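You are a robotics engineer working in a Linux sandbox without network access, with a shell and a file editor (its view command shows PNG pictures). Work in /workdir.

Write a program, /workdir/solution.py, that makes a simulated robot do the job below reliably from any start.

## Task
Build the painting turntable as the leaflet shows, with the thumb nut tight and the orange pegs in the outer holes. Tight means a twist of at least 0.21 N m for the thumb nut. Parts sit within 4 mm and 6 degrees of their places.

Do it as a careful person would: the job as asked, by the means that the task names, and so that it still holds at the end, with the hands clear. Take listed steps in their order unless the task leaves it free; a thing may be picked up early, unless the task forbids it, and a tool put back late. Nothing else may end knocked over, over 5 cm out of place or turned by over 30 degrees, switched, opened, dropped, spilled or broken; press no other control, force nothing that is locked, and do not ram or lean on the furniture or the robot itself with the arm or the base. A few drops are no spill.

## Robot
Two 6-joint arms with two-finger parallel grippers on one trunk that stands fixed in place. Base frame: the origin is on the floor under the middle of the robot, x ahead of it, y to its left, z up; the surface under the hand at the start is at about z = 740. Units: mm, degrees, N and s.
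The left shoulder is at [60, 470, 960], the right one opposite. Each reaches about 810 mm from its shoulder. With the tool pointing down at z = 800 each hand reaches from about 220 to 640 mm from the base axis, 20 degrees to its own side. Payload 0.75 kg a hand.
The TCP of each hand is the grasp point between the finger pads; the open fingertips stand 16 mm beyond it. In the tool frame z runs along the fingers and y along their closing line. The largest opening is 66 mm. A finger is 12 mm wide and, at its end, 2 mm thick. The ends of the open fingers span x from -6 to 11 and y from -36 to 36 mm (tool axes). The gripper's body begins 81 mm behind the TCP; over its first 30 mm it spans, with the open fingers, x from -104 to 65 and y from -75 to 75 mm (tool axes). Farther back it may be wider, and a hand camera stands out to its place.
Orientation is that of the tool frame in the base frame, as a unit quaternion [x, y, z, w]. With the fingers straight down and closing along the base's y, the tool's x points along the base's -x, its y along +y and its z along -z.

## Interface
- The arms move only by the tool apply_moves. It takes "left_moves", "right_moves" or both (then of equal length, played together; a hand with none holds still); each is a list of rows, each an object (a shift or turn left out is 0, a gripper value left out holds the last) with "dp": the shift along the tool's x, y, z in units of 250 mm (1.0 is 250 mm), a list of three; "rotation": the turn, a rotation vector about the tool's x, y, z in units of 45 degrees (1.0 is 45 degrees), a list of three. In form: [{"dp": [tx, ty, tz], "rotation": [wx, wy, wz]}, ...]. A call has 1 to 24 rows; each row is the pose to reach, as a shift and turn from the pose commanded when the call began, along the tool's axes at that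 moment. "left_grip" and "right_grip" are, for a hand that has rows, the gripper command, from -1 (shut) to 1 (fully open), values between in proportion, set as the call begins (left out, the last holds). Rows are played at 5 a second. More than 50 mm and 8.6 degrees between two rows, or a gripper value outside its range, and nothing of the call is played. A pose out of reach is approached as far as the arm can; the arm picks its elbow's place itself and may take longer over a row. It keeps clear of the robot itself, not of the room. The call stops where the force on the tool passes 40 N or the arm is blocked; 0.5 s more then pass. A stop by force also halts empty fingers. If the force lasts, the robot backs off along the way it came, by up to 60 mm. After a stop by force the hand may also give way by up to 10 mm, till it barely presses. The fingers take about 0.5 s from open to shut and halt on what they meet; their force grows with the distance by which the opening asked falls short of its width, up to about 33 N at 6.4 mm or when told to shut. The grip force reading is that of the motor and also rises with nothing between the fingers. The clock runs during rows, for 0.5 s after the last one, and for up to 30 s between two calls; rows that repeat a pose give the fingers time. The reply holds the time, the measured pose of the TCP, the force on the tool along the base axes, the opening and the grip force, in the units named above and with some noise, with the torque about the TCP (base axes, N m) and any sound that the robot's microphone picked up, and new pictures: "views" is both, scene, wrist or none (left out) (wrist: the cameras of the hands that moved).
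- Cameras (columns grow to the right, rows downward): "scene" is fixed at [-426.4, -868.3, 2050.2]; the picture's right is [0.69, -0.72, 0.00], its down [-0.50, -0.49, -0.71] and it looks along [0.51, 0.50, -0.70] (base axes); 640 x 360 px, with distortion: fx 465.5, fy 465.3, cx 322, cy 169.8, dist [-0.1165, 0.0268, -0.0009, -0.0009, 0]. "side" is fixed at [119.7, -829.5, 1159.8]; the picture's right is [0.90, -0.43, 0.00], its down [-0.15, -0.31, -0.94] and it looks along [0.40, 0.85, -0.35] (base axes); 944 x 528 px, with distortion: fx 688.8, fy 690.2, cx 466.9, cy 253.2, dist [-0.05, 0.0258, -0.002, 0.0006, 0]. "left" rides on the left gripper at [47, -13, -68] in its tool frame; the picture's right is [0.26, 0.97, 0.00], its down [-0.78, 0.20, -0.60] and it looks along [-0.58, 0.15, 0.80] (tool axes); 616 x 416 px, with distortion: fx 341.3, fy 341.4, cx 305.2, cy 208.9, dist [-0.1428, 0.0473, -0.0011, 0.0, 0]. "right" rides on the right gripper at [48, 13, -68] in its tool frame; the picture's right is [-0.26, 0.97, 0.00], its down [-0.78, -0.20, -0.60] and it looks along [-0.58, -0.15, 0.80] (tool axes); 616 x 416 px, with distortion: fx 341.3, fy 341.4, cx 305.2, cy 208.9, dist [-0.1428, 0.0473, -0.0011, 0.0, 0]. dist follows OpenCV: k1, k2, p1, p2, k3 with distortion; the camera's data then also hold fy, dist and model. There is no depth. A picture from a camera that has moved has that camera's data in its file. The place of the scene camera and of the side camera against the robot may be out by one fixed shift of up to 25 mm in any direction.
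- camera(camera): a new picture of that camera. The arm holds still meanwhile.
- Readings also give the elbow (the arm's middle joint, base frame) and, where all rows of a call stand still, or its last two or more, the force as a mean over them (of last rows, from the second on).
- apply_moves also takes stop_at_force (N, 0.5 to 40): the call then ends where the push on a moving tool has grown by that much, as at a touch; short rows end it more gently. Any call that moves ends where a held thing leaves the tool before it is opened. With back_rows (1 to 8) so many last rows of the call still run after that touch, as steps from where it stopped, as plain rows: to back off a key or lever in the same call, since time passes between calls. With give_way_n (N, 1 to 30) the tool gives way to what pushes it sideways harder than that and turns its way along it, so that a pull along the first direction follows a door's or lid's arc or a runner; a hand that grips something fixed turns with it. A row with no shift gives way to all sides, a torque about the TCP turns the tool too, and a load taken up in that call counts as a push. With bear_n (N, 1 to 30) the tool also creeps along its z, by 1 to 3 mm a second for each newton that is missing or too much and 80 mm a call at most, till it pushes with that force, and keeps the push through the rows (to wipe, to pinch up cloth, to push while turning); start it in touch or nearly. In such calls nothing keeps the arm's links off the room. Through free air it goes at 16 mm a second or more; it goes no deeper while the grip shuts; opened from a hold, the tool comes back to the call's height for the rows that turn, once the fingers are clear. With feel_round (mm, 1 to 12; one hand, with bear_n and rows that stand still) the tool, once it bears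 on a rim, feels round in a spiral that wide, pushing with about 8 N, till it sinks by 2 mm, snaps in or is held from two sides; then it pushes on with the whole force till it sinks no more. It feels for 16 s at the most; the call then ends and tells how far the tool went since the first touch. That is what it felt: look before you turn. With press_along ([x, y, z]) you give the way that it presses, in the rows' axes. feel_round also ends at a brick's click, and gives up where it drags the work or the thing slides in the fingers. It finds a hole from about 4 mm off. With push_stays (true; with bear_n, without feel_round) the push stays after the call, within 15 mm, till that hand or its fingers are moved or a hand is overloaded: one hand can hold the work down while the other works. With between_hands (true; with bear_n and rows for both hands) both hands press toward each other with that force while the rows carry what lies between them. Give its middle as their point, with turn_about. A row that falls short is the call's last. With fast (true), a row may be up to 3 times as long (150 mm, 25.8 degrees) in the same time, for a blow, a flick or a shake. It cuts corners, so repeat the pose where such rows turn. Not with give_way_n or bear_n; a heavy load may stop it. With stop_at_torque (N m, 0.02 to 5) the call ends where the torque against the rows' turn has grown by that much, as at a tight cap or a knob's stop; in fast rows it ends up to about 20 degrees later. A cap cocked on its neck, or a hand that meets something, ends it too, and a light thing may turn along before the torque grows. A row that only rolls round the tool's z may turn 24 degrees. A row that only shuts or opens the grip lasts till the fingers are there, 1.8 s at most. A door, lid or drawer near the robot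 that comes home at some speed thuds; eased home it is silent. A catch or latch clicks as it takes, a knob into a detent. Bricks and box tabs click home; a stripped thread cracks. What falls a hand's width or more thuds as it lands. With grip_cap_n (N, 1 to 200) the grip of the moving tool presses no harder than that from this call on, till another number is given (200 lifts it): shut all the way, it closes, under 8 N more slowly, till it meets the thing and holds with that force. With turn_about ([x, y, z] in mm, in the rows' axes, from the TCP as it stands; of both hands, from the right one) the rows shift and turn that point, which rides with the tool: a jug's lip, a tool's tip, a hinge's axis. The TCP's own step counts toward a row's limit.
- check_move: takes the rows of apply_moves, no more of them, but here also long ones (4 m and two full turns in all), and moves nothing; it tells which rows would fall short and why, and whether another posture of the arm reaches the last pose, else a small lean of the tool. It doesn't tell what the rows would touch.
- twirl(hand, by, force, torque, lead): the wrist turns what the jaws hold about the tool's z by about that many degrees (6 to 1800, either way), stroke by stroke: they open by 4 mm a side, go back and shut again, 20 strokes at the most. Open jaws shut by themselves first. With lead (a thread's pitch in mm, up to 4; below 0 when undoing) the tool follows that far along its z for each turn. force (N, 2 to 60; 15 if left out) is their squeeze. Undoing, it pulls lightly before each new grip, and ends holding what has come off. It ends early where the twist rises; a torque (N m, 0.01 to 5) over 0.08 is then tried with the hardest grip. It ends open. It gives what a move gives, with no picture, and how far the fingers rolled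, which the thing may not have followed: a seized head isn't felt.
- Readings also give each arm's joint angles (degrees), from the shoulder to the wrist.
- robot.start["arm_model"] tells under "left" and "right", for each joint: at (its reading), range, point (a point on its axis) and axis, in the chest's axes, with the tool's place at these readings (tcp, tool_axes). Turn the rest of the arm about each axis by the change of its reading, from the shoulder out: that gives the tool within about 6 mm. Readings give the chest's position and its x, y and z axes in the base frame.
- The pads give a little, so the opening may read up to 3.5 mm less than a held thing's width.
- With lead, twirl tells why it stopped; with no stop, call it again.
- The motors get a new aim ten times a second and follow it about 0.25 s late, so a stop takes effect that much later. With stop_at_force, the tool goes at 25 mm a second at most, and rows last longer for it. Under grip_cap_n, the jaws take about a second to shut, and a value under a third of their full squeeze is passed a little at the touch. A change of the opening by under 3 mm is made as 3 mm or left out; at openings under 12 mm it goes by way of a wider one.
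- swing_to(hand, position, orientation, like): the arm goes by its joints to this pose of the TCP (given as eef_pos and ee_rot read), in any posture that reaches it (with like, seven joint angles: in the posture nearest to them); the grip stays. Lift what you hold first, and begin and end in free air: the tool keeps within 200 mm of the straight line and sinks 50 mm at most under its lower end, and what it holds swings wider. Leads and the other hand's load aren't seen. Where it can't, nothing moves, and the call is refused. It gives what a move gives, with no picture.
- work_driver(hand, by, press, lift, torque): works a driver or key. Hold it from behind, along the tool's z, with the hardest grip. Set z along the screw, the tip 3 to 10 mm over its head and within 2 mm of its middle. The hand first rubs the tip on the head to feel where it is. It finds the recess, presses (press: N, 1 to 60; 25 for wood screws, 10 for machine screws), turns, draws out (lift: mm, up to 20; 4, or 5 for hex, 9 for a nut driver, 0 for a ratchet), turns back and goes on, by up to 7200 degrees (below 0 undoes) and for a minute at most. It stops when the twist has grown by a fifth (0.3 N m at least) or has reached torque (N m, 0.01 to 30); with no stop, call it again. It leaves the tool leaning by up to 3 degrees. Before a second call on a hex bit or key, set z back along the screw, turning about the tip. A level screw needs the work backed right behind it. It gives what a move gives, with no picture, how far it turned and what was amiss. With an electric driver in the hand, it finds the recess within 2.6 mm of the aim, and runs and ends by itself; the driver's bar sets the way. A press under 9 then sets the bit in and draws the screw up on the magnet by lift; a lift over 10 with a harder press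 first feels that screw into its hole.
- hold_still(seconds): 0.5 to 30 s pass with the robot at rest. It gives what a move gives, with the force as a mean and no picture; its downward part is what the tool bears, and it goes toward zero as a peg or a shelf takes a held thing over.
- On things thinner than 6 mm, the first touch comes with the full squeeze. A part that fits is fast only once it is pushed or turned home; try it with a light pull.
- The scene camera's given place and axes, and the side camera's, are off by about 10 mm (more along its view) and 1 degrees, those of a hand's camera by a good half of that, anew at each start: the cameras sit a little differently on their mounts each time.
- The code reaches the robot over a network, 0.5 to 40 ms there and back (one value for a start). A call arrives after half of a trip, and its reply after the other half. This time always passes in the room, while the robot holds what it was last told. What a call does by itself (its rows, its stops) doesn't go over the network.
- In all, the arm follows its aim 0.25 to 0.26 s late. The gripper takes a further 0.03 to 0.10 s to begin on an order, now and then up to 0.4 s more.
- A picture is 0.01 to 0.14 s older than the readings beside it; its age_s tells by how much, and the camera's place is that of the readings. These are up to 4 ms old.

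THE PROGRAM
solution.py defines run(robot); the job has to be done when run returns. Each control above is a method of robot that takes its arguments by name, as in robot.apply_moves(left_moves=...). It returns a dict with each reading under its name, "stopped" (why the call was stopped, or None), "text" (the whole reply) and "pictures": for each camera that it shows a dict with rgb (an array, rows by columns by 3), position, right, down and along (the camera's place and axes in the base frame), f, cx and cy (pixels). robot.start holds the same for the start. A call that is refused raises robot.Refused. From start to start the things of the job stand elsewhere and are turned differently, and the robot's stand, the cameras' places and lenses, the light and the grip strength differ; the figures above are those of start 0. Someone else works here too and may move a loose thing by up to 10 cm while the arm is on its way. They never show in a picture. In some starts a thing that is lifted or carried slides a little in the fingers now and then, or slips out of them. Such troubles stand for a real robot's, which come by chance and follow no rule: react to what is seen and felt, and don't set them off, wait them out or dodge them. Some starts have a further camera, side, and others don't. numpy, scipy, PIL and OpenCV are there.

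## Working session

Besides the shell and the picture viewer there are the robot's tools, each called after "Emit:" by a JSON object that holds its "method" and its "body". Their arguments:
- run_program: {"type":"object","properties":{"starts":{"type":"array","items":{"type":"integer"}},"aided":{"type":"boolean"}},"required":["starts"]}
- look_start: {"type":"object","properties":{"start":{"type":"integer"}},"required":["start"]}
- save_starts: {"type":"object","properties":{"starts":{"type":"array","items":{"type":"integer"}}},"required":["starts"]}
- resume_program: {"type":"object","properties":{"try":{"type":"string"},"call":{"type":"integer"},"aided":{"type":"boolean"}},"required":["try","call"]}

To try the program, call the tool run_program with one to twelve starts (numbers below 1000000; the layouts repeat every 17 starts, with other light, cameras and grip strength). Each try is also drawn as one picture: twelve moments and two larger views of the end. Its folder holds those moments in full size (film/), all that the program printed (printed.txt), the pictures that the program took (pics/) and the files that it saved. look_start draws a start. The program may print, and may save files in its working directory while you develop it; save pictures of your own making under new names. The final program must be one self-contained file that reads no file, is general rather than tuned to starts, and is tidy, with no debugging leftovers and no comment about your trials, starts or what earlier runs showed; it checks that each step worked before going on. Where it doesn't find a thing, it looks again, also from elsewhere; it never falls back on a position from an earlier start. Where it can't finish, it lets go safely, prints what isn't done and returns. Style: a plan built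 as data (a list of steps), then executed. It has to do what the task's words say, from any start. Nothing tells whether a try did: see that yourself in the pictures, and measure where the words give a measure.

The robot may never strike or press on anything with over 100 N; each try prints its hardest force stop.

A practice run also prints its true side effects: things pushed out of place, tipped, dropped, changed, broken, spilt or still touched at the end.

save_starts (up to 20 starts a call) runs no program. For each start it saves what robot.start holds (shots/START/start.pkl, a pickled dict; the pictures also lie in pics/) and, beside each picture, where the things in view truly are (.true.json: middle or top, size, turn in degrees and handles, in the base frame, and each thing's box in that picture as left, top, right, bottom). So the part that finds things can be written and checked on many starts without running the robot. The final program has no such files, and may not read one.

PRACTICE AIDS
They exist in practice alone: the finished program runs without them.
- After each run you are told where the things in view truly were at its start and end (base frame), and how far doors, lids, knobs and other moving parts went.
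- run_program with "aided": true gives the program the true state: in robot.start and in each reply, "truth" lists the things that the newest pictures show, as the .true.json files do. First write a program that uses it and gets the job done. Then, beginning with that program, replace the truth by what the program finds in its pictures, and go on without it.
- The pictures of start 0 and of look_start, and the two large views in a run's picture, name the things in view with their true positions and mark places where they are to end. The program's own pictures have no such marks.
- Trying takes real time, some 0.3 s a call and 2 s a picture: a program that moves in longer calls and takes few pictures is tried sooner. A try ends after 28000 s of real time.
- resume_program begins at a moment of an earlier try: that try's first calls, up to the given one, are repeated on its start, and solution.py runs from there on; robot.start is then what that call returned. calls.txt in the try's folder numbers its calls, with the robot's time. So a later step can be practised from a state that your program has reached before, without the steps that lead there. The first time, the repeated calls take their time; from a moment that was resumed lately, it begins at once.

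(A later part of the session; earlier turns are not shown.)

```bash
cd /workdir && cat src/g_handling.py
```

```text
# ---------------------------------------------------------------- handling things

PINCH = np.array([3.2, 0.0, 13.0])
TILTS = (0, 12, -12, 24, -24, 36, -36, 44, -44, 49, -49, -53, -57, -62)
LYING_TILTS = tuple(sign * tilt for tilt in (70, 84, 98, 112, 126) for sign in (1, -1))
HOVER = 50.0
SURVEY = {'right': [(320, -40), (330, -260), (330, -470), (560, -480), (720, -440), (720, -240), (540, -260)],
          'left': [(680, 250), (700, 400), (560, 320), (430, 390), (430, 200)]}


def hold_at(spot, tilt):
    """The tool's pose in a part's axes, with its lowest corner at the spot's height."""
    rise = 2.8 * np.cos(np.radians(tilt)) + 5.0 * abs(np.sin(np.radians(tilt)))
    return spot @ shift(z=rise) @ turn('y', tilt) @ DOWN @ shift(*-PINCH)


def view_pose(arm, point, azimuth, slant, distance, roll, pitch=0.0):
    """The tool's pose from which the camera sees a point, pitch degrees away from the fingers."""
    camera = (shift(*point) @ turn('z', -arm.sign * azimuth) @ turn('y', -slant) @ DOWN
              @ turn('z', 90 - arm.sign * roll) @ shift(z=-distance) @ turn('x', -pitch))
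    return camera @ inv(arm.mount)


@dataclass
class Load:
    thing: Thing
    pose: np.ndarray   # in the tool's axes
    width: float       # the opening that was read when it was taken


@dataclass
class Grasp:
    cost: float
    tool: np.ndarray
    width: float
    opening: float


class Hands:
    """Moves the arms clear of things, and takes and sets down parts."""

    def __init__(self, robot):
        self.arms = {side: Arm(robot, side) for side in ('right', 'left')}
        self.bench = Bench()

    def other(self, arm):
        return self.arms['left' if arm.side == 'right' else 'right']

    # -- getting about

    def bodies(self, arm, pose):
        """The hand and its load at a pose."""
        loads = [Thing(arm.load.thing.shape, pose @ arm.load.pose)] if arm.load else []
        return [Thing(arm.hand, pose)] + loads

    def hiding(self, arm, *without):
        """All that can hide the given things from a camera while this arm is at work."""
        held = [arm.load.thing] if arm.load else []
        bodies = self.bodies(arm, arm.pose)[:1 if set(held) & set(without) else 2]
        return np.vstack([self.bench.solids(*held, *without)] + [body.shape.solids_at(body.pose) for body in bodies])

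    def room(self, arm, pose, further=()):
        """How near the hand and its load come to anything at this pose."""
        other = self.other(arm)
        without = [hand.load.thing for hand in (arm, other) if hand.load]
        further = [*self.bodies(other, other.pose), *further]
        return min(min(self.bench.clearance(body.shape, body.pose, without, further),
                       put(body.pose, body.shape.skin)[:, 2].min() - TABLE) for body in self.bodies(arm, pose))

    def raised(self, arm, pose, height):
        """Joint angles above a pose, drawn toward the shoulder as far as the reach needs."""
        lowest = at(pose)[2] - 16
        if arm.load:
            lowest = min(lowest, put(pose @ arm.load.pose, arm.load.thing.shape.skin)[:, 2].min())
        pose = lifted(pose, max(0.0, height - lowest))
        inward = unit((arm.shoulder - at(pose)) * (1, 1, 0))
        for distance in range(0, 200, 8):
            joints = arm.joints_for(shift(*inward * distance) @ pose, slack=4.0)
            if joints is not None:
                return joints
        return arm.joints_for(self.rest_pose(arm))

    def routes(self, arm, pose):
        """Ways to a pose, as joint angles to pass: ever higher ones, then with the hand drawn in."""
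        for height in (0, 800, 870, 900, 950):
            yield [self.raised(arm, end, height) for end in (arm.pose, pose)]
        folded = arm.joints_for(self.rest_pose(arm))[1:]
        for height in (900, 0):
            first, last = [self.raised(arm, end, height) for end in (arm.pose, pose)]
            yield [first, np.r_[first[0], folded], np.r_[last[0], folded], last]

    def travel(self, arm, pose):
        """Goes to a pose by the first way that keeps well clear of everything."""
        goal, ends = arm.needed(pose), np.array([at(arm.pose), at(pose)])
        enough = min(25.0, 0.85 * self.room(arm, arm.pose), 0.85 * self.room(arm, pose))

        def spare(joints, pace):
            tool = arm.pose_at(joints)
            under_way = pace > 20 and norm(ends - at(tool), axis=1).min() > 60
            return self.room(arm, tool) - (25.0 if under_way else enough)

        best = -np.inf, None
        for route in self.routes(arm, pose):
            legs = list(zip([arm.joints] + route, route + [goal], [20.0] + [42.0] * (len(route) - 1) + [20.0]))
            legs = [leg for leg in legs if np.abs(leg[1] - leg[0]).max() > 0.05] or legs[-1:]
            least = min(spare(joints, pace) for start, end, pace in legs for joints in arm.rows_to(start, end, 25.0))
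            best = max(best, (least, legs), key=lambda entry: entry[0])
            if least >= 0:
                break
        note('  travel', arm.side, len(best[1]), round(best[0], 1), round(enough, 1))  # dbg
        if best[0] < -20:
            raise Trouble('there is no free way for the %s hand' % arm.side)
        arm.follow([leg[1] for leg in best[1]], [leg[2] for leg in best[1]])
        arm.free_height = at(pose)[2]

    def rest_pose(self, arm):
        point = np.array([250, arm.sign * 440, 1020])
        return shift(*point) @ turn('z', bearing_of(point - arm.shoulder)) @ DOWN

    def park(self, arm):
        if not arm.station and norm(at(arm.pose) - at(self.rest_pose(arm))) > 30:
            self.travel(arm, self.rest_pose(arm))

    def use(self, side):
        arm = self.arms[side]
        self.park(self.other(arm))
        return arm

    def stay(self, arm):
        """The hand remains where it is, as a thing that the other must keep clear of."""
        arm.station = Thing(arm.hand, arm.pose)
        self.bench.things.append(arm.station)

    def dismiss(self, arm):
        if arm.station:
            self.bench.things.remove(arm.station)
        arm.station = None

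    def suits(self, arm, pose):
        return arm.joints_for(pose, slack=-2.0) is not None and self.room(arm, pose) > 20

    def views_of(self, arm, point, distance):
        """Reachable poses from which to look at a point, each from another side."""
        radial = -arm.sign * bearing_of(point - arm.shoulder)
        for swing, least, roll in ((0, 0, 150), (50, 25, 60), (-50, 25, 150), (0, 35, 0), (110, 20, -90)):
            for slant in range(least, 61, 5):
                pose = view_pose(arm, point, radial + swing, slant, distance, roll)
                if self.suits(arm, pose):
                    yield pose
                    break

    def lookout(self, arm, tool, clear):
        """A pose a little back from a grasp, with a good view of it."""
        pose = lifted(tool, clear + 5) @ shift(z=-25)
        return pose if arm.joints_for(pose) is not None and self.room(arm, pose) > 10 else lifted(tool, HOVER)

    def look_from(self, arm, pose):
        self.travel(arm, pose)
        return arm.look()

    # -- choosing grasps

    def rate(self, arm, tool, width, without, rise=HOVER):
        """The cost of opening or shutting the fingers at this pose, and the best opening."""
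        joints = [arm.joints_for(lifted(tool, height), slack=-2.0) for height in (0, rise)]
        if joints[0] is None or joints[1] is None or abs(tool[2, 1]) > 0.3:
            return None
        if np.abs(joints[1] - joints[0]).max() > 40:
            return None
        strain = ((max(0, 56 - joints[1][2]) / 9) ** 2 + max(0, 40 - min(joints[0][4], joints[1][4])) / 6
                  + abs(joints[0][5]) / 400)
        best = None
        for spare in (22, 12):
            opening = min(round(width + spare), round(WIDEST))
            hand = hand_shape(opening)
            gap = min(self.bench.clearance(hand, lifted(tool, height), without) for height in (4, 20, rise))
            gap = min(gap, put(tool, hand.skin[hand.skin[:, 2] < -10])[:, 2].min() - TABLE + 1)
            cost = strain + 25 / max(gap, 0.1) + 10 / spare
            if gap > 2.0 and (best is None or cost < best.cost):
                best = Grasp(cost, tool, width, opening)
            if gap > 8:
                break
        return best

    def cheapest(self, arm, tools, width, without, rise=HOVER):
        rated = [self.rate(arm, tool, width, without, rise) for tool in tools]
        return min(filter(None, rated), key=lambda grasp: grasp.cost, default=None)

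    def choose_grasp(self, arm, thing, places, tilts=TILTS, rise=HOVER, grips=None):
        """The best way to take a thing so that it can be let go at one of the places."""
        best = None
        for tilt, (width, spot) in itertools.product(tilts, grips or thing.kind.grips):
            hold = hold_at(spot, tilt)
            if (best and abs(tilt) / 8 + 3 > best.cost) or (places[0] @ hold)[2, 2] > 0:
                continue
            take = self.cheapest(arm, [thing.pose @ same @ hold for same in thing.kind.alike], width, (thing,))
            leave = take and self.cheapest(arm, [place @ hold for place in places], width, (thing,), rise)
            if leave:
                take.cost += leave.cost + abs(tilt) / 8
                if best is None or take.cost < best.cost:
                    best = take
        return best

    # -- finding things

    def missing(self, side):
        return [kind for kind in KINDS.values() if kind.side == side
                and sum(thing.shape is kind.shape for thing in self.bench.things) < kind.count]

    def survey(self, arm):
        """Looks the arm's side of the table over until all its parts are known."""
        pictures = []
        for sweep in range(3):
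            for x, y in SURVEY[arm.side]:
                views = list(self.views_of(arm, np.array([x, y, TABLE + 10]), 340))
                if views:
                    pictures.append(self.look_from(arm, views[sweep % len(views)]))
            for kinds in (KINDS.values(), [*KINDS.values(), *FALLEN]):
                doubtful = [spot for kind in kinds if KINDS[kind.shape] in self.missing(arm.side)
                            for spot in find(kind, pictures, self.bench)[:2]]
                if not self.missing(arm.side):
                    return
                for spot in doubtful:
                    for pose in list(self.views_of(arm, spot, 200))[sweep:sweep + 2]:
                        pictures.append(self.look_from(arm, pose))
            pictures = pictures[-10:]
        note('missing', [kind.shape.name for kind in self.missing(arm.side)])  # dbg

    def see_again(self, thing, pictures, half, yaws=AS_IS):
        """Measures a resting thing anew; False if it is not there."""
        others = self.bench.solids(thing)
        fit = examine(thing.shape, [thing.pose @ yaw for yaw in yaws], pictures, others, half)
        note('  see', thing.shape.name, fit, 'moved', (at(fit.pose) - at(thing.pose)).round(1))  # dbg
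        snap('see ' + thing.shape.name, pictures[-1], [(thing.shape, fit.pose)], others)  # dbg
        if fit.sure(0.15):
            thing.pose = fit.pose
        return fit.sure(0.15)

    def lose(self, thing):
        """Forgets where a part was and gives up the present try."""
        self.bench.things.remove(thing)
        raise Trouble('the %s was not where it had been' % thing.shape.name)

    # -- taking and letting go

    def take(self, arm, thing, places, *how):
        """Takes a part in a way that lets it be brought to one of the places."""
        for _ in range(3):
            grasp = self.choose_grasp(arm, thing, places, *how)
            if grasp is None:
                raise Trouble('there is no way to take the %s' % thing.shape.name)
            hold, before = inv(thing.pose) @ grasp.tool, thing.pose
            note('  grasp', thing.shape.name, thing.pose, 'tool', grasp.tool, 'cost', grasp.cost, 'opening', grasp.opening)  # dbg
            clear = thing.shape.points_at(thing.pose)[:, 2].max() - put(grasp.tool, PINCH)[2] + 8
            arm.grip(grasp.opening + 20)
            pictures = [self.look_from(arm, self.lookout(arm, grasp.tool, clear))]
            if not self.see_again(thing, pictures, 10):
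                self.lose(thing)
            if norm(at(thing.pose) - at(before)) < 8:
                break
        arm.settle(lifted(thing.pose @ hold, clear), 1.0)
        if not self.see_again(thing, pictures + [arm.look()], 4):
            self.lose(thing)
        arm.grip(grasp.opening)
        arm.peck(thing.pose @ hold, clear - 8)
        error = step_of(inv(arm.pose) @ thing.pose @ hold)
        arm.grip(0)
        note('  shut', arm.width, arm.reply[arm.side + '_gripper_force'], 'error', error)  # dbg
        if not 0.65 * grasp.width - 1 < arm.width < grasp.width + 2.5:
            self.let_go(arm, grasp.opening)
            self.lose(thing)
        arm.load = Load(thing, motion(error * (1, 0, 1, 0, 1, 0)) @ inv(hold), arm.width)
        self.rise(arm, 40)
        self.see_load(arm, [arm.look()])

    def rise(self, arm, height):
        """Goes straight up, as far as the arm reaches."""
        start = arm.pose
        arm.goal = arm.joints.copy()
        for number, step in enumerate(np.linspace(8, height, max(0, int(np.ceil((height - 8) / 18))) + 1)):
            if arm.joints_for(lifted(start, step), slack=1.5) is not None:
                arm.steer(lifted(start, step), 0.3 if number else 0.0)

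    def see_load(self, arm, pictures):
        """Measures how the part sits between the fingers, where it may slide and swing."""
        load, shape, tool = arm.load, arm.load.thing.shape, pictures[0].tool
        pivot, pose = tool @ shift(*PINCH), tool @ load.pose
        views, doubt = [(picture, shape) for picture in pictures], [1.5, 0.3, 1.0, 0.5, 2, 0.5]
        others = self.hiding(arm, load.thing) if pictures[1:] else NO_SOLIDS
        fit = refine(views, pose, doubt, others, pivot, 1.2)
        swung = [pivot @ turn('y', angle) @ inv(pivot) @ pose for angle in spread(18, 6)]
        found, _ = seek(shape, swung, pictures, grid(x=(6, 1), z=(8, 1), ry=(3, 1.5)), 1.0, others, pivot)
        slid = refine(views, found, doubt, others, pivot, 1.0)
        note('  load', shape.name, fit, 'change', step_of(inv(pivot) @ fit.pose @ inv(pose) @ pivot), 'or', slid.match, step_of(inv(pivot) @ slid.pose @ inv(pose) @ pivot).round(1), 'width', arm.width)  # dbg
        if 1 - slid.match + 0.01 * lean_of(inv(pose) @ slid.pose) < 0.8 * (1 - fit.match):
            fit = slid
        snap('load ' + shape.name, pictures[-1], [(shape, fit.pose)], others)  # dbg
        if fit.sure(0.05):
            load.pose = inv(tool) @ fit.pose

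    def let_go(self, arm, opening):
        """Opens the fingers and draws them straight up."""
        if arm.load:
            arm.load.thing.pose = arm.pose @ arm.load.pose
        arm.load = None
        arm.grip(opening)
        self.rise(arm, 40)

    def best_place(self, arm, places, rise=HOVER):
        """Of these poses for the load, the one that the hand has most room for."""
        thing = arm.load.thing
        grasp = self.cheapest(arm, [place @ inv(arm.load.pose) for place in places], arm.load.width, (thing,), rise)
        if grasp is None:
            raise Trouble('the %s cannot be brought to its place' % thing.shape.name)
        return grasp.tool @ arm.load.pose, grasp.opening

    def set_down(self, arm, places):
        place, opening = self.best_place(arm, places)
        tool, thing = place @ inv(arm.load.pose), arm.load.thing
        self.travel(arm, lifted(tool, 25))
        arm.settle(lifted(tool, 7), 1.2)
        arm.peck(lifted(tool, -2), 5)
        self.let_go(arm, opening)
        thing.pose = place
        self.see_again(thing, [arm.look()], 6, POSTS.stances if thing.shape is POST else AS_IS)
```

```bash
cd /workdir && cat src/h_building.py
```

```text
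# ---------------------------------------------------------------- getting ready

# Views of the base: azimuth, slant, distance and the camera's roll.
FAR_VIEWS = [(30, 40, 340, 0), (20, 58, 380, 30), (0, 45, 300, 0), (80, 30, 300, 150), (140, 15, 230, -90),
             (100, 45, 300, -90), (60, 45, 380, -90), (60, 15, 230, -90), (-20, 45, 380, 120)]
NEAR_VIEWS = [(60, 20, 260, 0), (60, 5, 230, 150), (120, 30, 230, -90), (0, 30, 230, 60), (60, 10, 230, -90)]
BASE_SEARCH = [(550, 0), (550, 150), (550, -150), (420, 80), (420, -80)]    # where the cameras are aimed in turn
WORK_X = 325.0
LIFT = 9.0    # N with which the hand bears the base while it slides
LAST_STRETCH = 9    # steps of 7 mm
RAKE = 55.0


class Preparer(Hands):
    """Calibrates the hands, finds the parts and brings the base into reach."""

    def __init__(self, robot):
        super().__init__(robot)
        self.calibration = Calibration(list(self.arms.values()))
        self.search = itertools.cycle(BASE_SEARCH)

    # -- calibrating

    def look_at_base(self, arm, views, swings):
        pictures, swings = [], list(swings)
        for view in views:
            pose = view_pose(arm, at(self.bench.base.pose), *view)
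            if arm.joints_for(pose) is not None and self.room(arm, pose) > 20:
                pictures.append(self.look_from(arm, pose))
                if arm.side not in self.calibration.sightings:
                    arm.grip(30)
                    self.calibration.see_fingers([pictures[-1], arm.look()])
                    arm.grip(WIDEST)
                fit = self.calibration.see_base(pictures[-1], swings[0])
                note('  base', arm.side, view, fit)  # dbg
                if fit.good(0.6, 0.25) and swings[1:]:
                    swings.pop(0)
                self.bench.move_base(self.calibration.base())
        for picture in pictures:
            if not self.calibration.agrees(picture):
                self.calibration.see_base(picture, 1.0)
        self.bench.move_base(self.calibration.base())
        note('calibrated', arm.side, self.bench.base.pose, arm.offsets, np.sqrt((self.calibration.misses(self.calibration.values) ** 2).mean(1)))  # dbg
        if sum(map(self.calibration.agrees, pictures)) < 3:
            raise Trouble('the %s camera does not find the base' % arm.side)
        return pictures

    def calibrate(self):
        if not self.calibration.knows_base:
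            self.calibration.new_place(shift(*next(self.search)))
            self.bench.move_base(self.calibration.base())
        pictures = []
        for side in self.arms:
            own = self.look_at_base(self.use(side), FAR_VIEWS, (14, 8, 6, 6, 4, 3))
            self.calibration.see_fingers(own)
            self.calibration.see_white(own)
            pictures += own
        for picture in pictures:
            picture.place()
        self.bench.move_base(self.calibration.base())
        self.bench.things.append(Thing(LEAFLET, find_leaflet(pictures, self.bench).pose))

    def find_parts(self):
        for side in ('left', 'right'):
            self.survey(self.use(side))
        if PANELS in self.missing('left'):
            raise Trouble('the rack with the panels is not seen')
        panels = self.bench.loose(PANEL)
        middle = np.mean([at(panel.pose) for panel in panels], 0)
        self.bench.things.append(Thing(RACK, shift(*middle[:2], TABLE) @ turn('z', yaw_of(panels[0].pose))))
        for thing in self.bench.things: note('thing', thing.shape.name, thing.pose)  # dbg

    # -- measuring the work

    def see_work(self, picture, half, seen=0.25):
        """Measures where the base stands, within half mm of its last place."""
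        base, standing = self.bench.base, self.bench.standing()
        frame, others = joined(standing), self.bench.solids(*standing)
        poses = [shift(x, y) @ frame.pose @ turn('z', yaw) for yaw in spread(10 + half / 8, 10)
                 for x, y in itertools.product(spread(half - 10, 34), repeat=2)]
        pose, _ = seek(frame.shape, poses, [picture], grid(x=(18, 3), y=(18, 3), rz=(5, 1.3)), 3.0, others)
        fit = refine([(picture, frame.shape)], pose, [4, 4, 1, 0.01, 0.01, 2], others, reach=4.0)
        note('  work', fit, 'was', base.pose)  # dbg
        snap('work', picture, [(frame.shape, fit.pose)], others)  # dbg
        if fit.good(0.6, seen):
            self.bench.move_base(level(fit.pose, at(base.pose)[2]))
        return fit.good(0.6, seen)

    def see_cross(self, picture, swing, others, offset=np.eye(4)):
        """Measures how the hub is turned, with all that it carries."""
        cross, axis = joined(self.bench.turning()), offset @ self.bench.base.pose
        cross.pose = offset @ cross.pose
        turned = [axis @ turn('z', angle) @ inv(axis) @ cross.pose for angle in spread(swing, 4)]
        pose, _ = seek(cross.shape, turned, [picture], grid(rz=(2, 0.7), x=(2, 1), y=(2, 1)), 1.0, others, axis)
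        fit = refine([(picture, cross.shape)], pose, [1, 1, 1, 0.3, 0.3, 3], others, axis, 1.5)
        note('  cross', fit, 'spin', wrap(yaw_of(fit.pose) - yaw_of(cross.pose)))  # dbg
        snap('cross', picture, [(cross.shape, fit.pose)], others)  # dbg
        if fit.good(0.5, 0.05):
            self.bench.spin(wrap(yaw_of(fit.pose) - yaw_of(cross.pose)))
        return fit.good(0.5, 0.05)

    def look_at_work(self, arm):
        """Measures where the base stands and how the hub is turned."""
        turning = self.bench.turning()
        arm.grip(WIDEST)
        for distance, half in ((230, 10), (350, 110)):
            for view in self.views_of(arm, put(self.bench.base.pose, UP * 30), distance):
                picture = self.look_from(arm, view)
                if self.see_work(picture, half):
                    if not turning or self.see_cross(picture, 44, self.bench.solids(*turning)):
                        return
        raise Trouble('the base and what it carries are not seen')

    # -- moving the base

    def way_gap(self, thing, way):
        """How near a thing lies to the way that the base is slid along."""
        points = thing.shape.points_at(thing.pose) * (1, 1, 0)
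        return min(BASE.gap_to(put(inv(pose), points) * (1, 1, 0) - UP) for pose in way)

    def plan_way(self):
        """Poses of the base from where it is to where both arms reach all of it."""
        start = self.bench.base.pose
        fixed = [thing for thing in self.bench.things if thing.shape in (RACK, PANEL, POST)]
        for y in range(45, -21, -5):
            goal, bend = start.copy(), start.copy()
            goal[:2, 3] = WORK_X + abs(yaw_of(start)), y
            bend[:2, 3] = np.minimum(at(start)[:2], (WORK_X + 90, y))
            way = [between(a, b, share) for a, b in ((start, bend), (bend, goal))
                   for share in np.linspace(0, 1, int(norm(at(b) - at(a)) / 7) + 2)[1:]]
            if all(self.way_gap(thing, way[::-2]) > min(12, self.way_gap(thing, [start]) - 1) for thing in fixed):
                break
        return way

    def free_places(self, arm, thing):
        """Poses for a thing, resting as it does, on a free spot near the arm."""
        drop = TABLE - put(thing.pose, thing.shape.skin)[:, 2].min()
        resting = turn('z', -yaw_of(thing.pose)) @ shift(*-thing.middle[:2], drop) @ thing.pose
        spots = [shift(x, arm.sign * y) for x in range(270, 500, 25) for y in range(175, 480, 25)]
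        around = block_shape('', (-45, 45), (-45, 45), (0, 30), 15.0)

        def worth(spot):
            gap = self.bench.clearance(around, lifted(spot, TABLE), (thing,))
            return gap - norm(at(spot)[:2] - (380, arm.sign * 250)) / 30
        spot = max(spots, key=worth)
        return [spot @ yaw @ resting for yaw in ROUND]

    def rake(self, arm, thing):
        """Draws a flat part a little nearer, with the shut fingertips in one of its holes."""
        top, best = put(thing.pose, thing.shape.skin)[:, 2].max(), (np.inf, None)
        for hole, swing, tilt in itertools.product(thing.kind.holes, spread(40, 10), range(20, 57, 4)):
            point = np.r_[put(thing.pose, (hole, 0, 0))[:2], top]
            outward = shift(*point) @ turn('z', bearing_of(point - arm.shoulder) + swing)
            ends = [hold_at(outward @ shift(-distance), -tilt) for distance in (0, RAKE)]
            grasps = [self.rate(arm, tool, 0, (thing,)) for tool in ends]
            if all(grasps):
                gap = self.bench.clearance(thing.shape, ends[1] @ inv(ends[0]) @ thing.pose, (thing,))
                best = min(best, (sum(grasp.cost for grasp in grasps) - gap / 5, ends), key=lambda entry: entry[0])
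        if best[1] is None:
            raise Trouble('there is no way to take the %s' % thing.shape.name)
        start, end = best[1]
        note('  rake', thing.pose, start, end, best[0])  # dbg
        hold = inv(thing.pose) @ start
        arm.grip(WIDEST)
        if not self.see_again(thing, [self.look_from(arm, lifted(start, HOVER))], 10):
            self.lose(thing)
        arm.grip(0)
        arm.settle(lifted(thing.pose @ hold, 10), 1.0)
        arm.peck(lifted(thing.pose @ hold, -2), 4)
        for share in np.linspace(0, 1, 7):
            arm.steer(lifted(between(thing.pose @ hold, end, share), -2), force=-2 * UP)
        self.rise(arm, 40)
        arm.grip(WIDEST)
        self.bench.things.remove(thing)
        self.survey(arm)

    def move_aside(self, arm, thing, places):
        """Brings a part to one of the places; one that cannot be gripped only comes nearer."""
        tilts = TILTS if abs(thing.pose[2, 2]) > 0.5 else LYING_TILTS
        for grips in (thing.kind.grips, thing.kind.far_grips):
            if grips and self.choose_grasp(arm, thing, places, tilts, HOVER, grips):
                self.take(arm, thing, places, tilts, HOVER, grips)
                return self.set_down(arm, places)
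        return self.rake(arm, thing)

    def clear_way(self):
        way = self.plan_way()
        note('way', way[-1])  # dbg
        for _ in range(12):
            things = [thing for shape in (BEARING, *TURNING) for thing in self.bench.loose(shape)
                      if self.way_gap(thing, way) < min(18, self.way_gap(thing, [self.bench.base.pose]) - 2)]
            if not things:
                return
            arm = self.use('right')
            self.move_aside(arm, things[0], self.free_places(arm, things[0]))
        raise Trouble('the way of the base does not get clear')

    def take_pin(self, arm, way):
        """Grips the base by its pin, in a way that suits all of its way."""
        base, best = self.bench.base, (np.inf, None)
        for tilt, yaw in itertools.product(range(12, 58, 4), range(-15, 90, 8)):
            hold, cost = turn('z', yaw) @ hold_at(shift(z=5), -tilt), tilt / 8
            for pose in [base.pose] + way[::-6]:
                grasp = cost < best[0] and self.rate(arm, pose @ hold, PIN_WIDTH, (base,))
                cost = max(cost, tilt / 8 + grasp.cost) if grasp else np.inf
            best = min(best, (cost, hold), key=lambda entry: entry[0])
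        if best[1] is None:
            raise Trouble('the pin of the base is out of reach')
        tool = base.pose @ best[1]
        note('hold', tool)  # dbg
        arm.grip(PIN_WIDTH + 24)
        self.travel(arm, lifted(tool, HOVER))
        arm.settle(lifted(tool, PIN_HEIGHT), 1.0)
        arm.peck(tool, PIN_HEIGHT - 8)
        arm.grip(0)
        note('  shut', arm.width)  # dbg

    def drag(self, arm, way):
        """Bears most of the base's weight by its pin and slides it along the way."""
        base = self.bench.base
        hold, pull = inv(base.pose) @ arm.pose, unit(at(way[-1]) - at(base.pose)) * 1.5
        for share in (0.5, 1.0):
            arm.steer(base.pose @ hold, force=share * (pull + UP * LIFT))
        for pose in way + way[-1:] * 3:
            for _ in range(12):
                if abs(arm.width - PIN_WIDTH) > 2.5:
                    raise Trouble('the pin of the base is not between the fingers')
                arm.steer(pose @ hold, force=pull + UP * LIFT)
                self.bench.move_base(level(arm.pose @ inv(hold), at(pose)[2]))
                lag = at(pose) - at(base.pose)
                pull += 0.06 * lag
                note('    drag', base.pose, lag, pull, (arm.command - arm.joints).round(1), arm.force, arm.width, arm.pose @ inv(hold))  # dbg
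                if norm(lag) < 12:
                    break
            else:
                raise Trouble('the base does not slide')
        arm.relax()
        note('dragged', base.pose)  # dbg

    def draw_base(self):
        """The last stretch gets a new, steeper grip, which keeps the hand clear of the robot's stand."""
        arm, base = self.use('right'), self.bench.base
        for _ in range(5):
            self.look_at_work(arm)
            way = self.plan_way()
            if norm(at(way[-1]) - at(base.pose)) < 10:
                return
            if len(way) > 2 * LAST_STRETCH:
                way = way[:-LAST_STRETCH]
            self.take_pin(arm, way)
            self.drag(arm, way)
            self.let_go(arm, PIN_WIDTH + 24)
        raise Trouble('the base does not get to its place')

    def measure_base(self):
        self.calibration.new_place(self.bench.base.pose)
        for side in self.arms:
            arm = self.use(side)
            arm.grip(WIDEST)
            self.look_at_base(arm, NEAR_VIEWS, (4, 2))
```

```bash
cd /workdir && cat src/i_fitting.py src/j_plan.py
```

```text
# ---------------------------------------------------------------- building

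TRIES = 5
HELD_YAW = 104.0
HOPS = [(*(0.8 * np.sqrt(n) * np.array([np.cos(2.4 * n), np.sin(2.4 * n)])), 0) for n in range(10)]
STANDING = [1.5, 1.5, 0.6, 0.2, 0.2, 0.4]
SWINGING = [2.0, 2.0, 0.6, 0.3, 0.3, 2.0]
SEATED = [1.5, 1.5, 2.0, 2.0, 2.0, 3.0]
SNUG, FIRM, TIGHT = 0.07, 0.24, 0.28    # N m on the nut


@dataclass(eq=False)
class Seat:
    """Where a part belongs."""
    part: Shape
    host: tuple        # the kind of part that takes it, and which one of those
    pose: np.ndarray   # in the host's axes
    mouth: float       # how far above its place it begins to enter
    tilts: tuple = TILTS
    push: float = 10.0  # how far beyond its place the hand aims, to push it home


class Builder(Preparer):
    """Fits the parts."""

    watch = None   # while one camera watches the other hand: the correction of its pose

    def host_of(self, seat):
        return self.bench.fitted(seat.host[0])[seat.host[1]]

    def posts_of(self, seat):
        point = put(self.bench.base.pose, at(seat.pose))
        return sorted(self.bench.fitted(POST), key=lambda post: norm(at(post.pose) - point))[:2]

    def place_of(self, seat):
        place = self.host_of(seat).pose @ seat.pose
        if seat.part is HUB:
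            place = shift(*at(place)) @ turn('z', HELD_YAW)
        if seat.part is PANEL:
            a, b = [put(inv(place) @ post.pose, UP * POST_HEIGHT) * (1, 1, 0) for post in self.posts_of(seat)]
            place = place @ shift(*(a + b) / 2) @ turn('z', wrap(bearing_of(b - a), 180))
        return place

    def fetch(self, arm, seat):
        """Takes a part for a seat, by way of a free spot if need be."""
        place = self.place_of(seat)
        task = [place @ same for same in KINDS[seat.part].alike], seat.tilts, seat.mouth + 22
        for _ in range(5):
            things = [thing for thing in self.bench.loose(seat.part) if thing.pose[2, 2] * place[2, 2] > -0.5]
            if not things:
                break
            thing = min(things, key=lambda thing: norm(at(thing.pose) - arm.shoulder))
            if self.choose_grasp(arm, thing, *task):
                return self.take(arm, thing, *task)
            spots = self.free_places(arm, thing)[::2]
            spots = [spot for spot in spots if self.choose_grasp(arm, Thing(thing.shape, spot), *task)] or spots
            self.move_aside(arm, thing, spots)
        raise Trouble('no %s is at hand' % seat.part.name)

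    # -- measuring the load and its seat

    def offset_of(self, things, picture, others, place, offset=np.eye(4), half=4.0, doubt=STANDING):
        """How far things seem shifted in a picture, near a place."""
        host, pivot = joined(things), shift(*at(place))
        pose = offset @ host.pose
        if half:
            steps = grid(x=(half, 1), y=(half, 1), rz=(doubt[5] // 1.5 * 1.5, 1.5))
            pose, _ = seek(host.shape, [pose], [picture], steps, 1.0, others, pivot)
        fit = refine([(picture, host.shape)], pose, doubt, others, pivot, 2.0, offset @ host.pose)
        note('  host', picture.arm.side, things[0].shape.name, fit, 'change', step_of(inv(pivot) @ fit.pose @ inv(host.pose) @ pivot))  # dbg
        snap('host ' + things[0].shape.name, picture, [(host.shape, fit.pose)], others)  # dbg
        if half and fit.seen > 0.05 and fit.match < 0.4:
            raise Trouble('the %s is not where it was' % things[0].shape.name)
        return fit.pose @ inv(host.pose) if fit.good(0.45, 0.04, 0.2) else offset

    def landmarks(self, seat):
        return [self.host_of(seat)] if seat.part is PEG else self.bench.standing()

    def see_host(self, arm, seat, picture):
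        """Measures what the load goes onto; returns how far the seat seems out of its place."""
        marks, turning = self.landmarks(seat), self.bench.turning()
        if seat.part is PEG:
            if picture.arm is not arm:
                self.see_cross(picture, 8, self.hiding(arm, *turning))
            return self.offset_of(marks, picture, self.hiding(arm, *marks), self.place_of(seat), doubt=SWINGING)
        offset = self.offset_of(marks, picture, self.hiding(arm, *marks), self.place_of(seat))
        if seat.host[0] is HUB and self.bench.fitted(CROSS_ARM):
            others = self.hiding(arm, *turning)
            self.see_cross(picture, 8, others, offset)
            offset = self.offset_of(turning, picture, others, self.place_of(seat), offset, 0.0)
        return offset

    def start_watch(self, holder, seat, place):
        """A camera judges the depth of its own hand's load badly, so the other one watches."""
        arm, load, marks = self.other(holder), holder.load, joined(self.landmarks(seat))
        arm.grip(WIDEST)
        picture, lowered = arm.look(), place @ inv(load.pose)
        scenes = [(marks.shape, marks.pose, self.hiding(holder, *self.landmarks(seat)))]
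        scenes += [(seat.part, tool @ load.pose, np.r_[self.bench.solids(load.thing), holder.hand.solids_at(tool)])
                   for tool in (holder.pose, lowered)]

        def worth(tool):
            picture.pose = tool @ arm.mount
            return min(Sight(picture, shape, pose, others).sharpness(pose, holder.pose)
                       for shape, pose, others in scenes)

        point = at(place) + UP * (seat.mouth + 10)
        views = [view_pose(arm, point, azimuth, slant, distance, 0, 16) for azimuth in range(15, 166, 15)
                 for slant in (68, 56, 44) for distance in (170, 220, 280)]
        views = [tool for tool in views if arm.joints_for(tool, slack=-2.0) is not None
                 and self.room(arm, tool, self.bodies(holder, lowered)) > 28]
        if not views:
            raise Trouble('there is no view of the %s' % seat.part.name)
        self.travel(arm, max(views, key=worth))
        note('  watch', arm.pose, worth(arm.pose), len(views))  # dbg
        self.watch = np.eye(4)

    def watched(self, arm):
        """The other camera's picture, set to agree with this arm's; none if it does not watch."""
        if self.watch is None:
            return []
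        picture = self.other(arm).look()
        picture.pose = self.watch @ picture.pose
        return [picture]

    def line_up(self, arm, seat, same):
        """Measures the load and its seat; returns the pose that the load must get."""
        pictures = [arm.look()] + ([] if self.watch is None else [self.other(arm).look()])
        offsets = [self.see_host(arm, seat, picture) for picture in pictures[::-1]]
        if pictures[1:]:
            self.watch = offsets[1] @ inv(offsets[0])
            pictures[1].pose = self.watch @ pictures[1].pose
        self.see_load(arm, pictures)
        return offsets[-1] @ self.place_of(seat) @ same

    def peg_is_in(self, arm, seat):
        """The cross dips under a peg that has missed its hole, so its height there tells too little."""
        picture, bar, place = self.watched(arm)[0], self.host_of(seat), self.place_of(seat)
        middle = shift(*at(self.bench.fitted(HUB)[0].pose)) @ turn('z', bearing_of(at(place) - at(bar.pose)))
        dips = [middle @ turn('y', angle) @ inv(middle) for angle in np.arange(0, 9, 1.5)]
        shape, others = joined([bar]).shape, self.hiding(arm, bar)
        pose, _ = seek(shape, [dip @ bar.pose for dip in dips], [picture],
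                       grid(x=(3, 1), y=(3, 1), rz=(3, 1)), 1.0, others, middle)
        fit = refine([(picture, shape)], pose, SEATED, others, place, 1.5)
        place, others = fit.pose @ seat.pose, self.hiding(arm, arm.load.thing, bar)
        pose, _ = seek(PEG, [lifted(place, height) for height in range(0, 13, 3)], [picture],
                       grid(x=(2, 1), y=(2, 1), z=(1.5, 0.75)), 1.0, others)
        note('  peg in?', fit, 'peg', put(inv(place), at(pose)))  # dbg
        snap('peg in', picture, [(shape, fit.pose), (PEG, pose)], others)  # dbg
        return fit.good(0.5, 0.1) and at(pose)[2] - at(place)[2] < 5

    # -- putting the load in

    def height(self, arm, place):
        """How far the load is above its place."""
        feet = arm.load.thing.kind.feet
        return (put(arm.pose @ arm.load.pose, feet) - put(place, feet))[:, 2].max()

    def enter(self, arm, seat, place):
        """Leads the load into the mouth of its seat."""
        tool, feet = place @ inv(arm.load.pose), put(arm.load.pose, KINDS[seat.part].feet)
        arm.settle(lifted(tool, seat.mouth + 6), 0.5, feet)
        start = self.height(arm, place)
        note('  above', arm.miss(tool, feet).round(1).tolist())  # dbg
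        arm.sink(tool, np.linspace(start, seat.mouth - 8, 5))
        if self.height(arm, place) > seat.mouth - 5 and arm.force[2] < 6:
            arm.sink(tool, np.linspace(seat.mouth - 8, seat.mouth - 12, 3))
        self.see_load(arm, [arm.look()] + self.watched(arm))
        note('  entered to', self.height(arm, place), 'of', seat.mouth, inv(place) @ arm.pose @ arm.load.pose, arm.force)  # dbg
        return self.height(arm, place) < seat.mouth - 4.5

    def lower(self, arm, seat, place):
        """Pushes the load down until it goes no further; tells whether it is then home."""
        tool, aim = place @ inv(arm.load.pose), self.height(arm, place) - 3
        arm.dip(lifted(tool, aim))
        while aim > -seat.push and self.height(arm, place) < aim + (6 if arm.force[2] > 4 else 14):
            step = np.clip(aim / 2, 4, 18)
            arm.sink(tool, np.linspace(aim, aim - step, 4))
            aim -= step
        self.see_load(arm, [arm.look()] + self.watched(arm))
        left = self.height(arm, place)
        note('  lowered to', left, 'aim', aim, inv(place) @ arm.pose @ arm.load.pose, arm.force)  # dbg
        arm.sink(tool, np.linspace(aim, left - 1, 3))
        return left < 2.5 and (seat.part is not PEG or self.peg_is_in(arm, seat))

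    def insert(self, arm, seat, same):
        self.travel(arm, lifted(self.place_of(seat) @ same @ inv(arm.load.pose), seat.mouth + 20))
        if seat.part in (PEG, POST, PANEL):
            self.start_watch(arm, seat, self.place_of(seat) @ same)
        for hop in HOPS:
            place = shift(*hop) @ self.line_up(arm, seat, same)
            if self.enter(arm, seat, place) and self.lower(arm, seat, place):
                return
            self.rise(arm, seat.mouth + 22 - self.height(arm, place))
        raise Trouble('the %s does not go in' % seat.part.name)

    def seems_seated(self, thing, picture):
        if thing in self.bench.turning():
            self.see_cross(picture, 8, self.bench.solids(*self.bench.turning()))
        others = self.bench.solids(thing)
        pose, _ = seek(thing.shape, [thing.pose], [picture], grid(x=(3, 1), y=(3, 1)), 1.0, others)
        fit = refine([(picture, thing.shape)], pose, SEATED, others, reach=1.5)
        off = step_of(inv(thing.pose) @ fit.pose)
        note('fitted', thing.shape.name, fit, 'off', off.round(1))  # dbg
        snap('fitted ' + thing.shape.name, picture, [(thing.shape, fit.pose)], others)  # dbg
        return fit.sure(0.1) and np.abs(off[1:3]).max() < 3.5 and norm(off[3:5]) < 5

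    def check_seated(self, arm, thing):
        """Looks at a part that has been let go, from further sides if it does not seem right."""
        if not self.seems_seated(thing, arm.look()):
            views = self.views_of(arm, thing.middle, 190)
            if not any(self.seems_seated(thing, self.look_from(arm, pose)) for pose in views):
                self.lose(thing)

    def fit(self, seat):
        kind = KINDS[seat.part]
        arm = self.use(kind.side)
        self.look_at_work(arm)
        if seat.part is PANEL:
            self.look_at_posts(arm, self.posts_of(seat))
        self.fetch(arm, seat)
        thing = arm.load.thing
        place, opening = self.best_place(arm, [self.place_of(seat) @ same for same in kind.alike], seat.mouth + 22)
        self.insert(arm, seat, inv(self.place_of(seat)) @ place)
        self.watch = None
        self.let_go(arm, opening)
        self.bench.add_fitted(thing, self.place_of(seat))
        self.check_seated(arm, thing)

    # -- the panels

    def look_at_posts(self, arm, posts):
        """Measures how the posts lean in their sockets."""
        for post in posts:
            view = next(self.views_of(arm, put(post.pose, UP * POST_HEIGHT), 160), None)
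            if view is None:
                continue
            picture, others, base = self.look_from(arm, view), self.bench.solids(post), self.bench.base
            picture.pose = inv(self.offset_of([base], picture, self.bench.solids(base), post.pose)) @ picture.pose
            pose, _ = seek(POST, [post.pose], [picture], grid(rx=(3, 0.5), ry=(3, 0.5)), 0.8, others, post.pose)
            fit = refine([(picture, POST)], pose, [0.4, 0.4, 0.5, 2, 2, 2], others, pose, 1.5)
            note('  post', fit, 'top', put(inv(self.bench.base.pose) @ fit.pose, UP * POST_HEIGHT).round(1))  # dbg
            snap('post', picture, [(POST, fit.pose)], others)  # dbg
            if fit.good():
                post.pose = fit.pose

    # -- the cross and its nut

    def turn_cross(self, yaw, within):
        """Turns the cross until one of its arms points this way."""
        arm, upper, axis = self.use('right'), self.bench.fitted(CROSS_ARM)[-1], self.bench.base.pose
        for _ in range(4):
            self.look_at_work(arm)
            angle = wrap(yaw - yaw_of(upper.pose), 90)
            if abs(angle) < within:
                return
            swings = [axis @ turn('z', share * angle) @ inv(axis) for share in np.linspace(0, 1, 5)]
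            grasp = self.choose_grasp(arm, upper, [swings[-1] @ upper.pose @ same for same in CROSS_ARMS.alike])
            if grasp is None:
                raise Trouble('there is no way to take hold of the cross')
            tool = lifted(grasp.tool, 3)
            arm.grip(grasp.opening)
            self.travel(arm, lifted(tool, 45))
            arm.settle(lifted(tool, 25), 1.0)
            arm.peck(tool, 15)
            arm.grip(0)
            for swing in swings[1:]:
                arm.steer(swing @ tool, 0.3)
            self.bench.spin(angle)
            self.let_go(arm, grasp.opening)
        raise Trouble('the cross does not turn')

    def square_cross(self):
        self.turn_cross(yaw_of(self.bench.base.pose), 2.0)

    def hold_cross(self):
        """The left hand takes the end of a cross arm, so that the hub cannot turn."""
        self.turn_cross(HELD_YAW, 4.0)
        arm, hub = self.use('left'), self.bench.fitted(HUB)[0]
        end = hub.pose @ turn('z', 90 * round((HELD_YAW - yaw_of(hub.pose)) / 90)) @ shift(z=HUB_BODY)
        tool = end @ hold_at(shift(74, 0, 0), 60)
        arm.grip(44)
        self.travel(arm, lifted(tool, 47))
        arm.settle(lifted(tool, 24), 1.0)
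        arm.peck(tool, 16)
        arm.grip(0)
        note('  holds', arm.width, arm.joints)  # dbg
        if abs(arm.width - ARM_WIDTH) > 4:
            self.let_go(arm, 44)
            raise Trouble('the left hand has missed the cross')
        self.stay(arm)

    def free_cross(self):
        self.park(self.arms['right'])
        self.dismiss(self.arms['left'])
        self.let_go(self.arms['left'], 44)

    def measure_cross(self):
        """The arms have some play, so each is measured for itself once the nut has clamped them."""
        arm = self.use('right')
        self.look_at_work(arm)
        picture, axis = arm.look(), self.bench.base.pose
        for bar in self.bench.fitted(CROSS_ARM):
            others = self.bench.solids(bar)
            change = self.offset_of([bar], picture, others, bar.pose, doubt=SWINGING)
            bar.pose = axis @ turn('z', yaw_of(change)) @ inv(axis) @ bar.pose

    def stroke_start(self, arm, tools):
        """Of these poses, the one from which the wrist has half a turn clear of the left hand."""
        return min(tools, key=lambda tool: abs(arm.joints_for(tool, slack=200)[5] + 125))

    def start_nut(self, seat):
        """Sets the nut on the stud and turns it until a light pull does not lift it."""
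        arm = self.use('right')
        self.fetch(arm, seat)
        nut, place = arm.load.thing, self.place_of(seat)
        tools = [place @ same @ inv(arm.load.pose) for same in NUTS.alike]
        same = inv(place) @ self.stroke_start(arm, tools) @ arm.load.pose
        for hop in HOPS:
            self.travel(arm, lifted(self.place_of(seat) @ same @ inv(arm.load.pose), seat.mouth + 20))
            tool, feet = shift(*hop) @ self.line_up(arm, seat, same) @ inv(arm.load.pose), at(arm.load.pose)
            arm.settle(lifted(tool, seat.mouth + 7), 0.5, feet)
            arm.sink(tool, np.linspace(arm.miss(tool, feet)[2], seat.mouth - 5, 5))
            note('  nut rests', arm.miss(tool, feet))  # dbg
            arm.roll(180)
            before = arm.pose
            arm.steer(before, force=UP * 8)
            rise = arm.miss(before)[2]
            note('  nut pulled', rise, arm.force)  # dbg
            arm.steer(before)
            if rise < 5.5:
                self.let_go(arm, 44)
                self.bench.add_fitted(nut, self.place_of(seat))
                return
            self.rise(arm, 20)
        raise Trouble('the nut does not take the thread')

    def stroke(self, arm, tool):
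        """Turns the nut by half a turn, or until it is tight; returns the most twist that it took."""
        arm.grip(44)
        self.travel(arm, lifted(tool, 22))
        arm.peck(tool @ turn('z', -12), 8, learn=0.5)
        friction = np.mean([arm.roll(4) for _ in range(3)])
        arm.grip(0)
        if abs(arm.width - NUT_WIDTH) > 4:
            self.lose(self.bench.fitted(NUT)[0])
        turned, twists = 10, [0.0, arm.roll(10) - friction]
        while turned < 180 and np.mean(twists[-2:]) < TIGHT and arm.width > NUT_WIDTH - 3:
            angle = min(180 - turned, 22 if max(twists[-2:]) < SNUG else 5)
            twists.append(arm.roll(angle) - friction)
            note('      . roll', angle, twists[-1], arm.width, arm.joints[5], arm.force, arm.reply['left_eef_pos'], arm.reply['left_force'])  # dbg
            turned += angle
        note('  stroke', turned, friction, np.round(twists[1:], 2), arm.width, arm.miss(tool, UP * 16).round(1))  # dbg
        arm.roll(arm.joints[5] - arm.command[5])
        arm.grip(44)
        self.rise(arm, 22)
        return np.convolve(twists, [0.5, 0.5]).max()

    def tighten_nut(self, seat):
        """A grip that slips before the nut is tight must bring it to firm three times."""
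        if not self.bench.fitted(NUT):
            self.start_nut(seat)
        arm, nut = self.use('right'), self.bench.fitted(NUT)[0]
        hold = hold_at(shift(-TIP[0], 0, 8), 0)
        tool, twists = self.stroke_start(arm, [nut.pose @ same @ hold for same in NUTS.alike]), []
        for _ in range(20):
            twists.append(self.stroke(arm, tool))
            if twists[-1] >= TIGHT or sum(twist >= FIRM for twist in twists) >= 3:
                return
        raise Trouble('the nut does not get tight')

    # -- checking the whole, and troubles

    def inspect(self):
        """Looks the finished turntable over."""
        self.square_cross()
        arm = self.use('right')
        unseen = [thing for shape in (NUT, PEG, POST, PANEL) for thing in self.bench.fitted(shape)]
        for distance in (300, 240):
            for pose in self.views_of(arm, put(self.bench.base.pose, UP * 50), distance):
                picture = self.look_from(arm, pose)
                unseen = [thing for thing in unseen if not self.seems_seated(thing, picture)]
                if not unseen:
                    return
        raise Trouble('not seen in place: ' + ', '.join(thing.shape.name for thing in unseen))

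    def free_hand(self, arm):
        """Backs off and sets down what the hand still holds."""
        with suppress(Trouble):
            arm.relax()
        if arm.load:
            arm.grip(0)
            if arm.width < 0.5 * arm.load.width:
                self.bench.things.remove(arm.load.thing)
                arm.load = None
        if not arm.load:
            arm.grip(arm.width + 14)
        with suppress(Trouble):
            self.rise(arm, arm.free_height - at(arm.pose)[2])
        if arm.load:
            thing = arm.load.thing
            self.park(self.other(arm))
            self.see_load(arm, [arm.look()])
            self.set_down(arm, [thing.pose @ same for same in PANELS.alike] if thing.shape is PANEL
                          else self.free_places(arm, thing))

    def recover(self):
        self.watch = None
        for arm in self.arms.values():
            if not arm.station:
                self.free_hand(arm)
        for side in self.arms:
            if self.bench.loose(RACK) and self.missing(side):
                self.survey(self.use(side))

    def carry_out(self, step):
        """Tries a step until it has worked; False if it never does."""
        name, action, *details = step
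        for attempt in range(TRIES):
            try:
                if attempt:
                    self.recover()
                action(self, *details)
                return True
            except Exception as trouble:    # a Trouble, a refused call or a measurement that makes no sense
                print('Trouble in the step "%s": %s' % (name, trouble))
                note('TROUBLE', name, trouble, __import__('traceback').format_exc(limit=-4))  # dbg
        return False

    def stand_clear(self):
        for arm in self.arms.values():
            self.dismiss(arm)
        for action, arm in itertools.product((self.free_hand, self.park), self.arms.values()):
            try:
                action(arm)
            except Exception as trouble:
                print('The %s hand is not clear: %s' % (arm.side, trouble))


# ---------------------------------------------------------------- the plan

SOCKET_DEPTH = 16.0
POST_TILTS = (0, -12, 12, -24, -36, -46)
ON_BASE, ON_HUB = (BASE, 0), (HUB, 0)
STUD = HUB_HEIGHT - HUB_BODY
NUT_SEAT = Seat(NUT, ON_HUB, shift(z=HUB_BODY + ARM_HEIGHT), STUD - ARM_HEIGHT, (0,))
PLAN = [
    ('calibrate the hands', Builder.calibrate),
    ('find the parts', Builder.find_parts),
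    ('clear the way of the base', Builder.clear_way),
    ('draw the base nearer', Builder.draw_base),
    ('measure the base', Builder.measure_base),
    ('fit the bearing', Builder.fit, Seat(BEARING, ON_BASE, shift(), PIN_HEIGHT)),
    ('fit the hub', Builder.fit, Seat(HUB, ON_BASE, shift(z=BEARING_HEIGHT), PIN_HEIGHT - BEARING_HEIGHT)),
    ('fit the lower cross arm', Builder.fit, Seat(CROSS_ARM, ON_HUB, shift(z=HUB_BODY), STUD)),
    ('fit the upper cross arm', Builder.fit,
     Seat(CROSS_ARM, ON_HUB, shift(z=HUB_BODY) @ turn('z', 90) @ FLIPPED, STUD - ARM_HEIGHT / 2)),
    ('hold the cross', Builder.hold_cross),
    ('start the thumb nut', Builder.start_nut, NUT_SEAT),
    ('tighten the thumb nut', Builder.tighten_nut, NUT_SEAT),
    ('let go of the cross', Builder.free_cross),
    ('measure the cross', Builder.measure_cross),
    *[('fit peg %d' % number, Builder.fit,
       Seat(PEG, (CROSS_ARM, bar), (FLIPPED if bar else shift()) @ shift(end * OUTER_HOLE, 0, ARM_HEIGHT - PEG_PIN),
            PEG_PIN, push=2.0))
      for number, (bar, end) in enumerate(itertools.product((0, 1), (1, -1)), 1)],
    ('square the cross with the base', Builder.square_cross),
    *[('fit post %d' % number, Builder.fit,
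       Seat(POST, ON_BASE, shift(x * SOCKETS, y * SOCKETS, -SOCKET_DEPTH), SOCKET_DEPTH, POST_TILTS))
      for number, (x, y) in enumerate([(1, -1), (-1, -1), (1, 1), (-1, 1)], 1)],
    *[('fit panel %d' % number, Builder.fit,
       Seat(PANEL, ON_BASE, turn('z', yaw) @ shift(0, -SOCKETS), POST_HEIGHT - SOCKET_DEPTH, TILTS[:7]))
      for number, yaw in enumerate([0, 90, 270, 180], 1)],
    ('look the turntable over', Builder.inspect),
]


def run(robot):
    builder = Builder(robot)
    done = len(list(itertools.takewhile(builder.carry_out, PLAN)))
    builder.stand_clear()
    if done < len(PLAN):
        print('Not done: ' + '; '.join(step[0] for step in PLAN[done:]))
    else:
        print('The turntable is built.')
```

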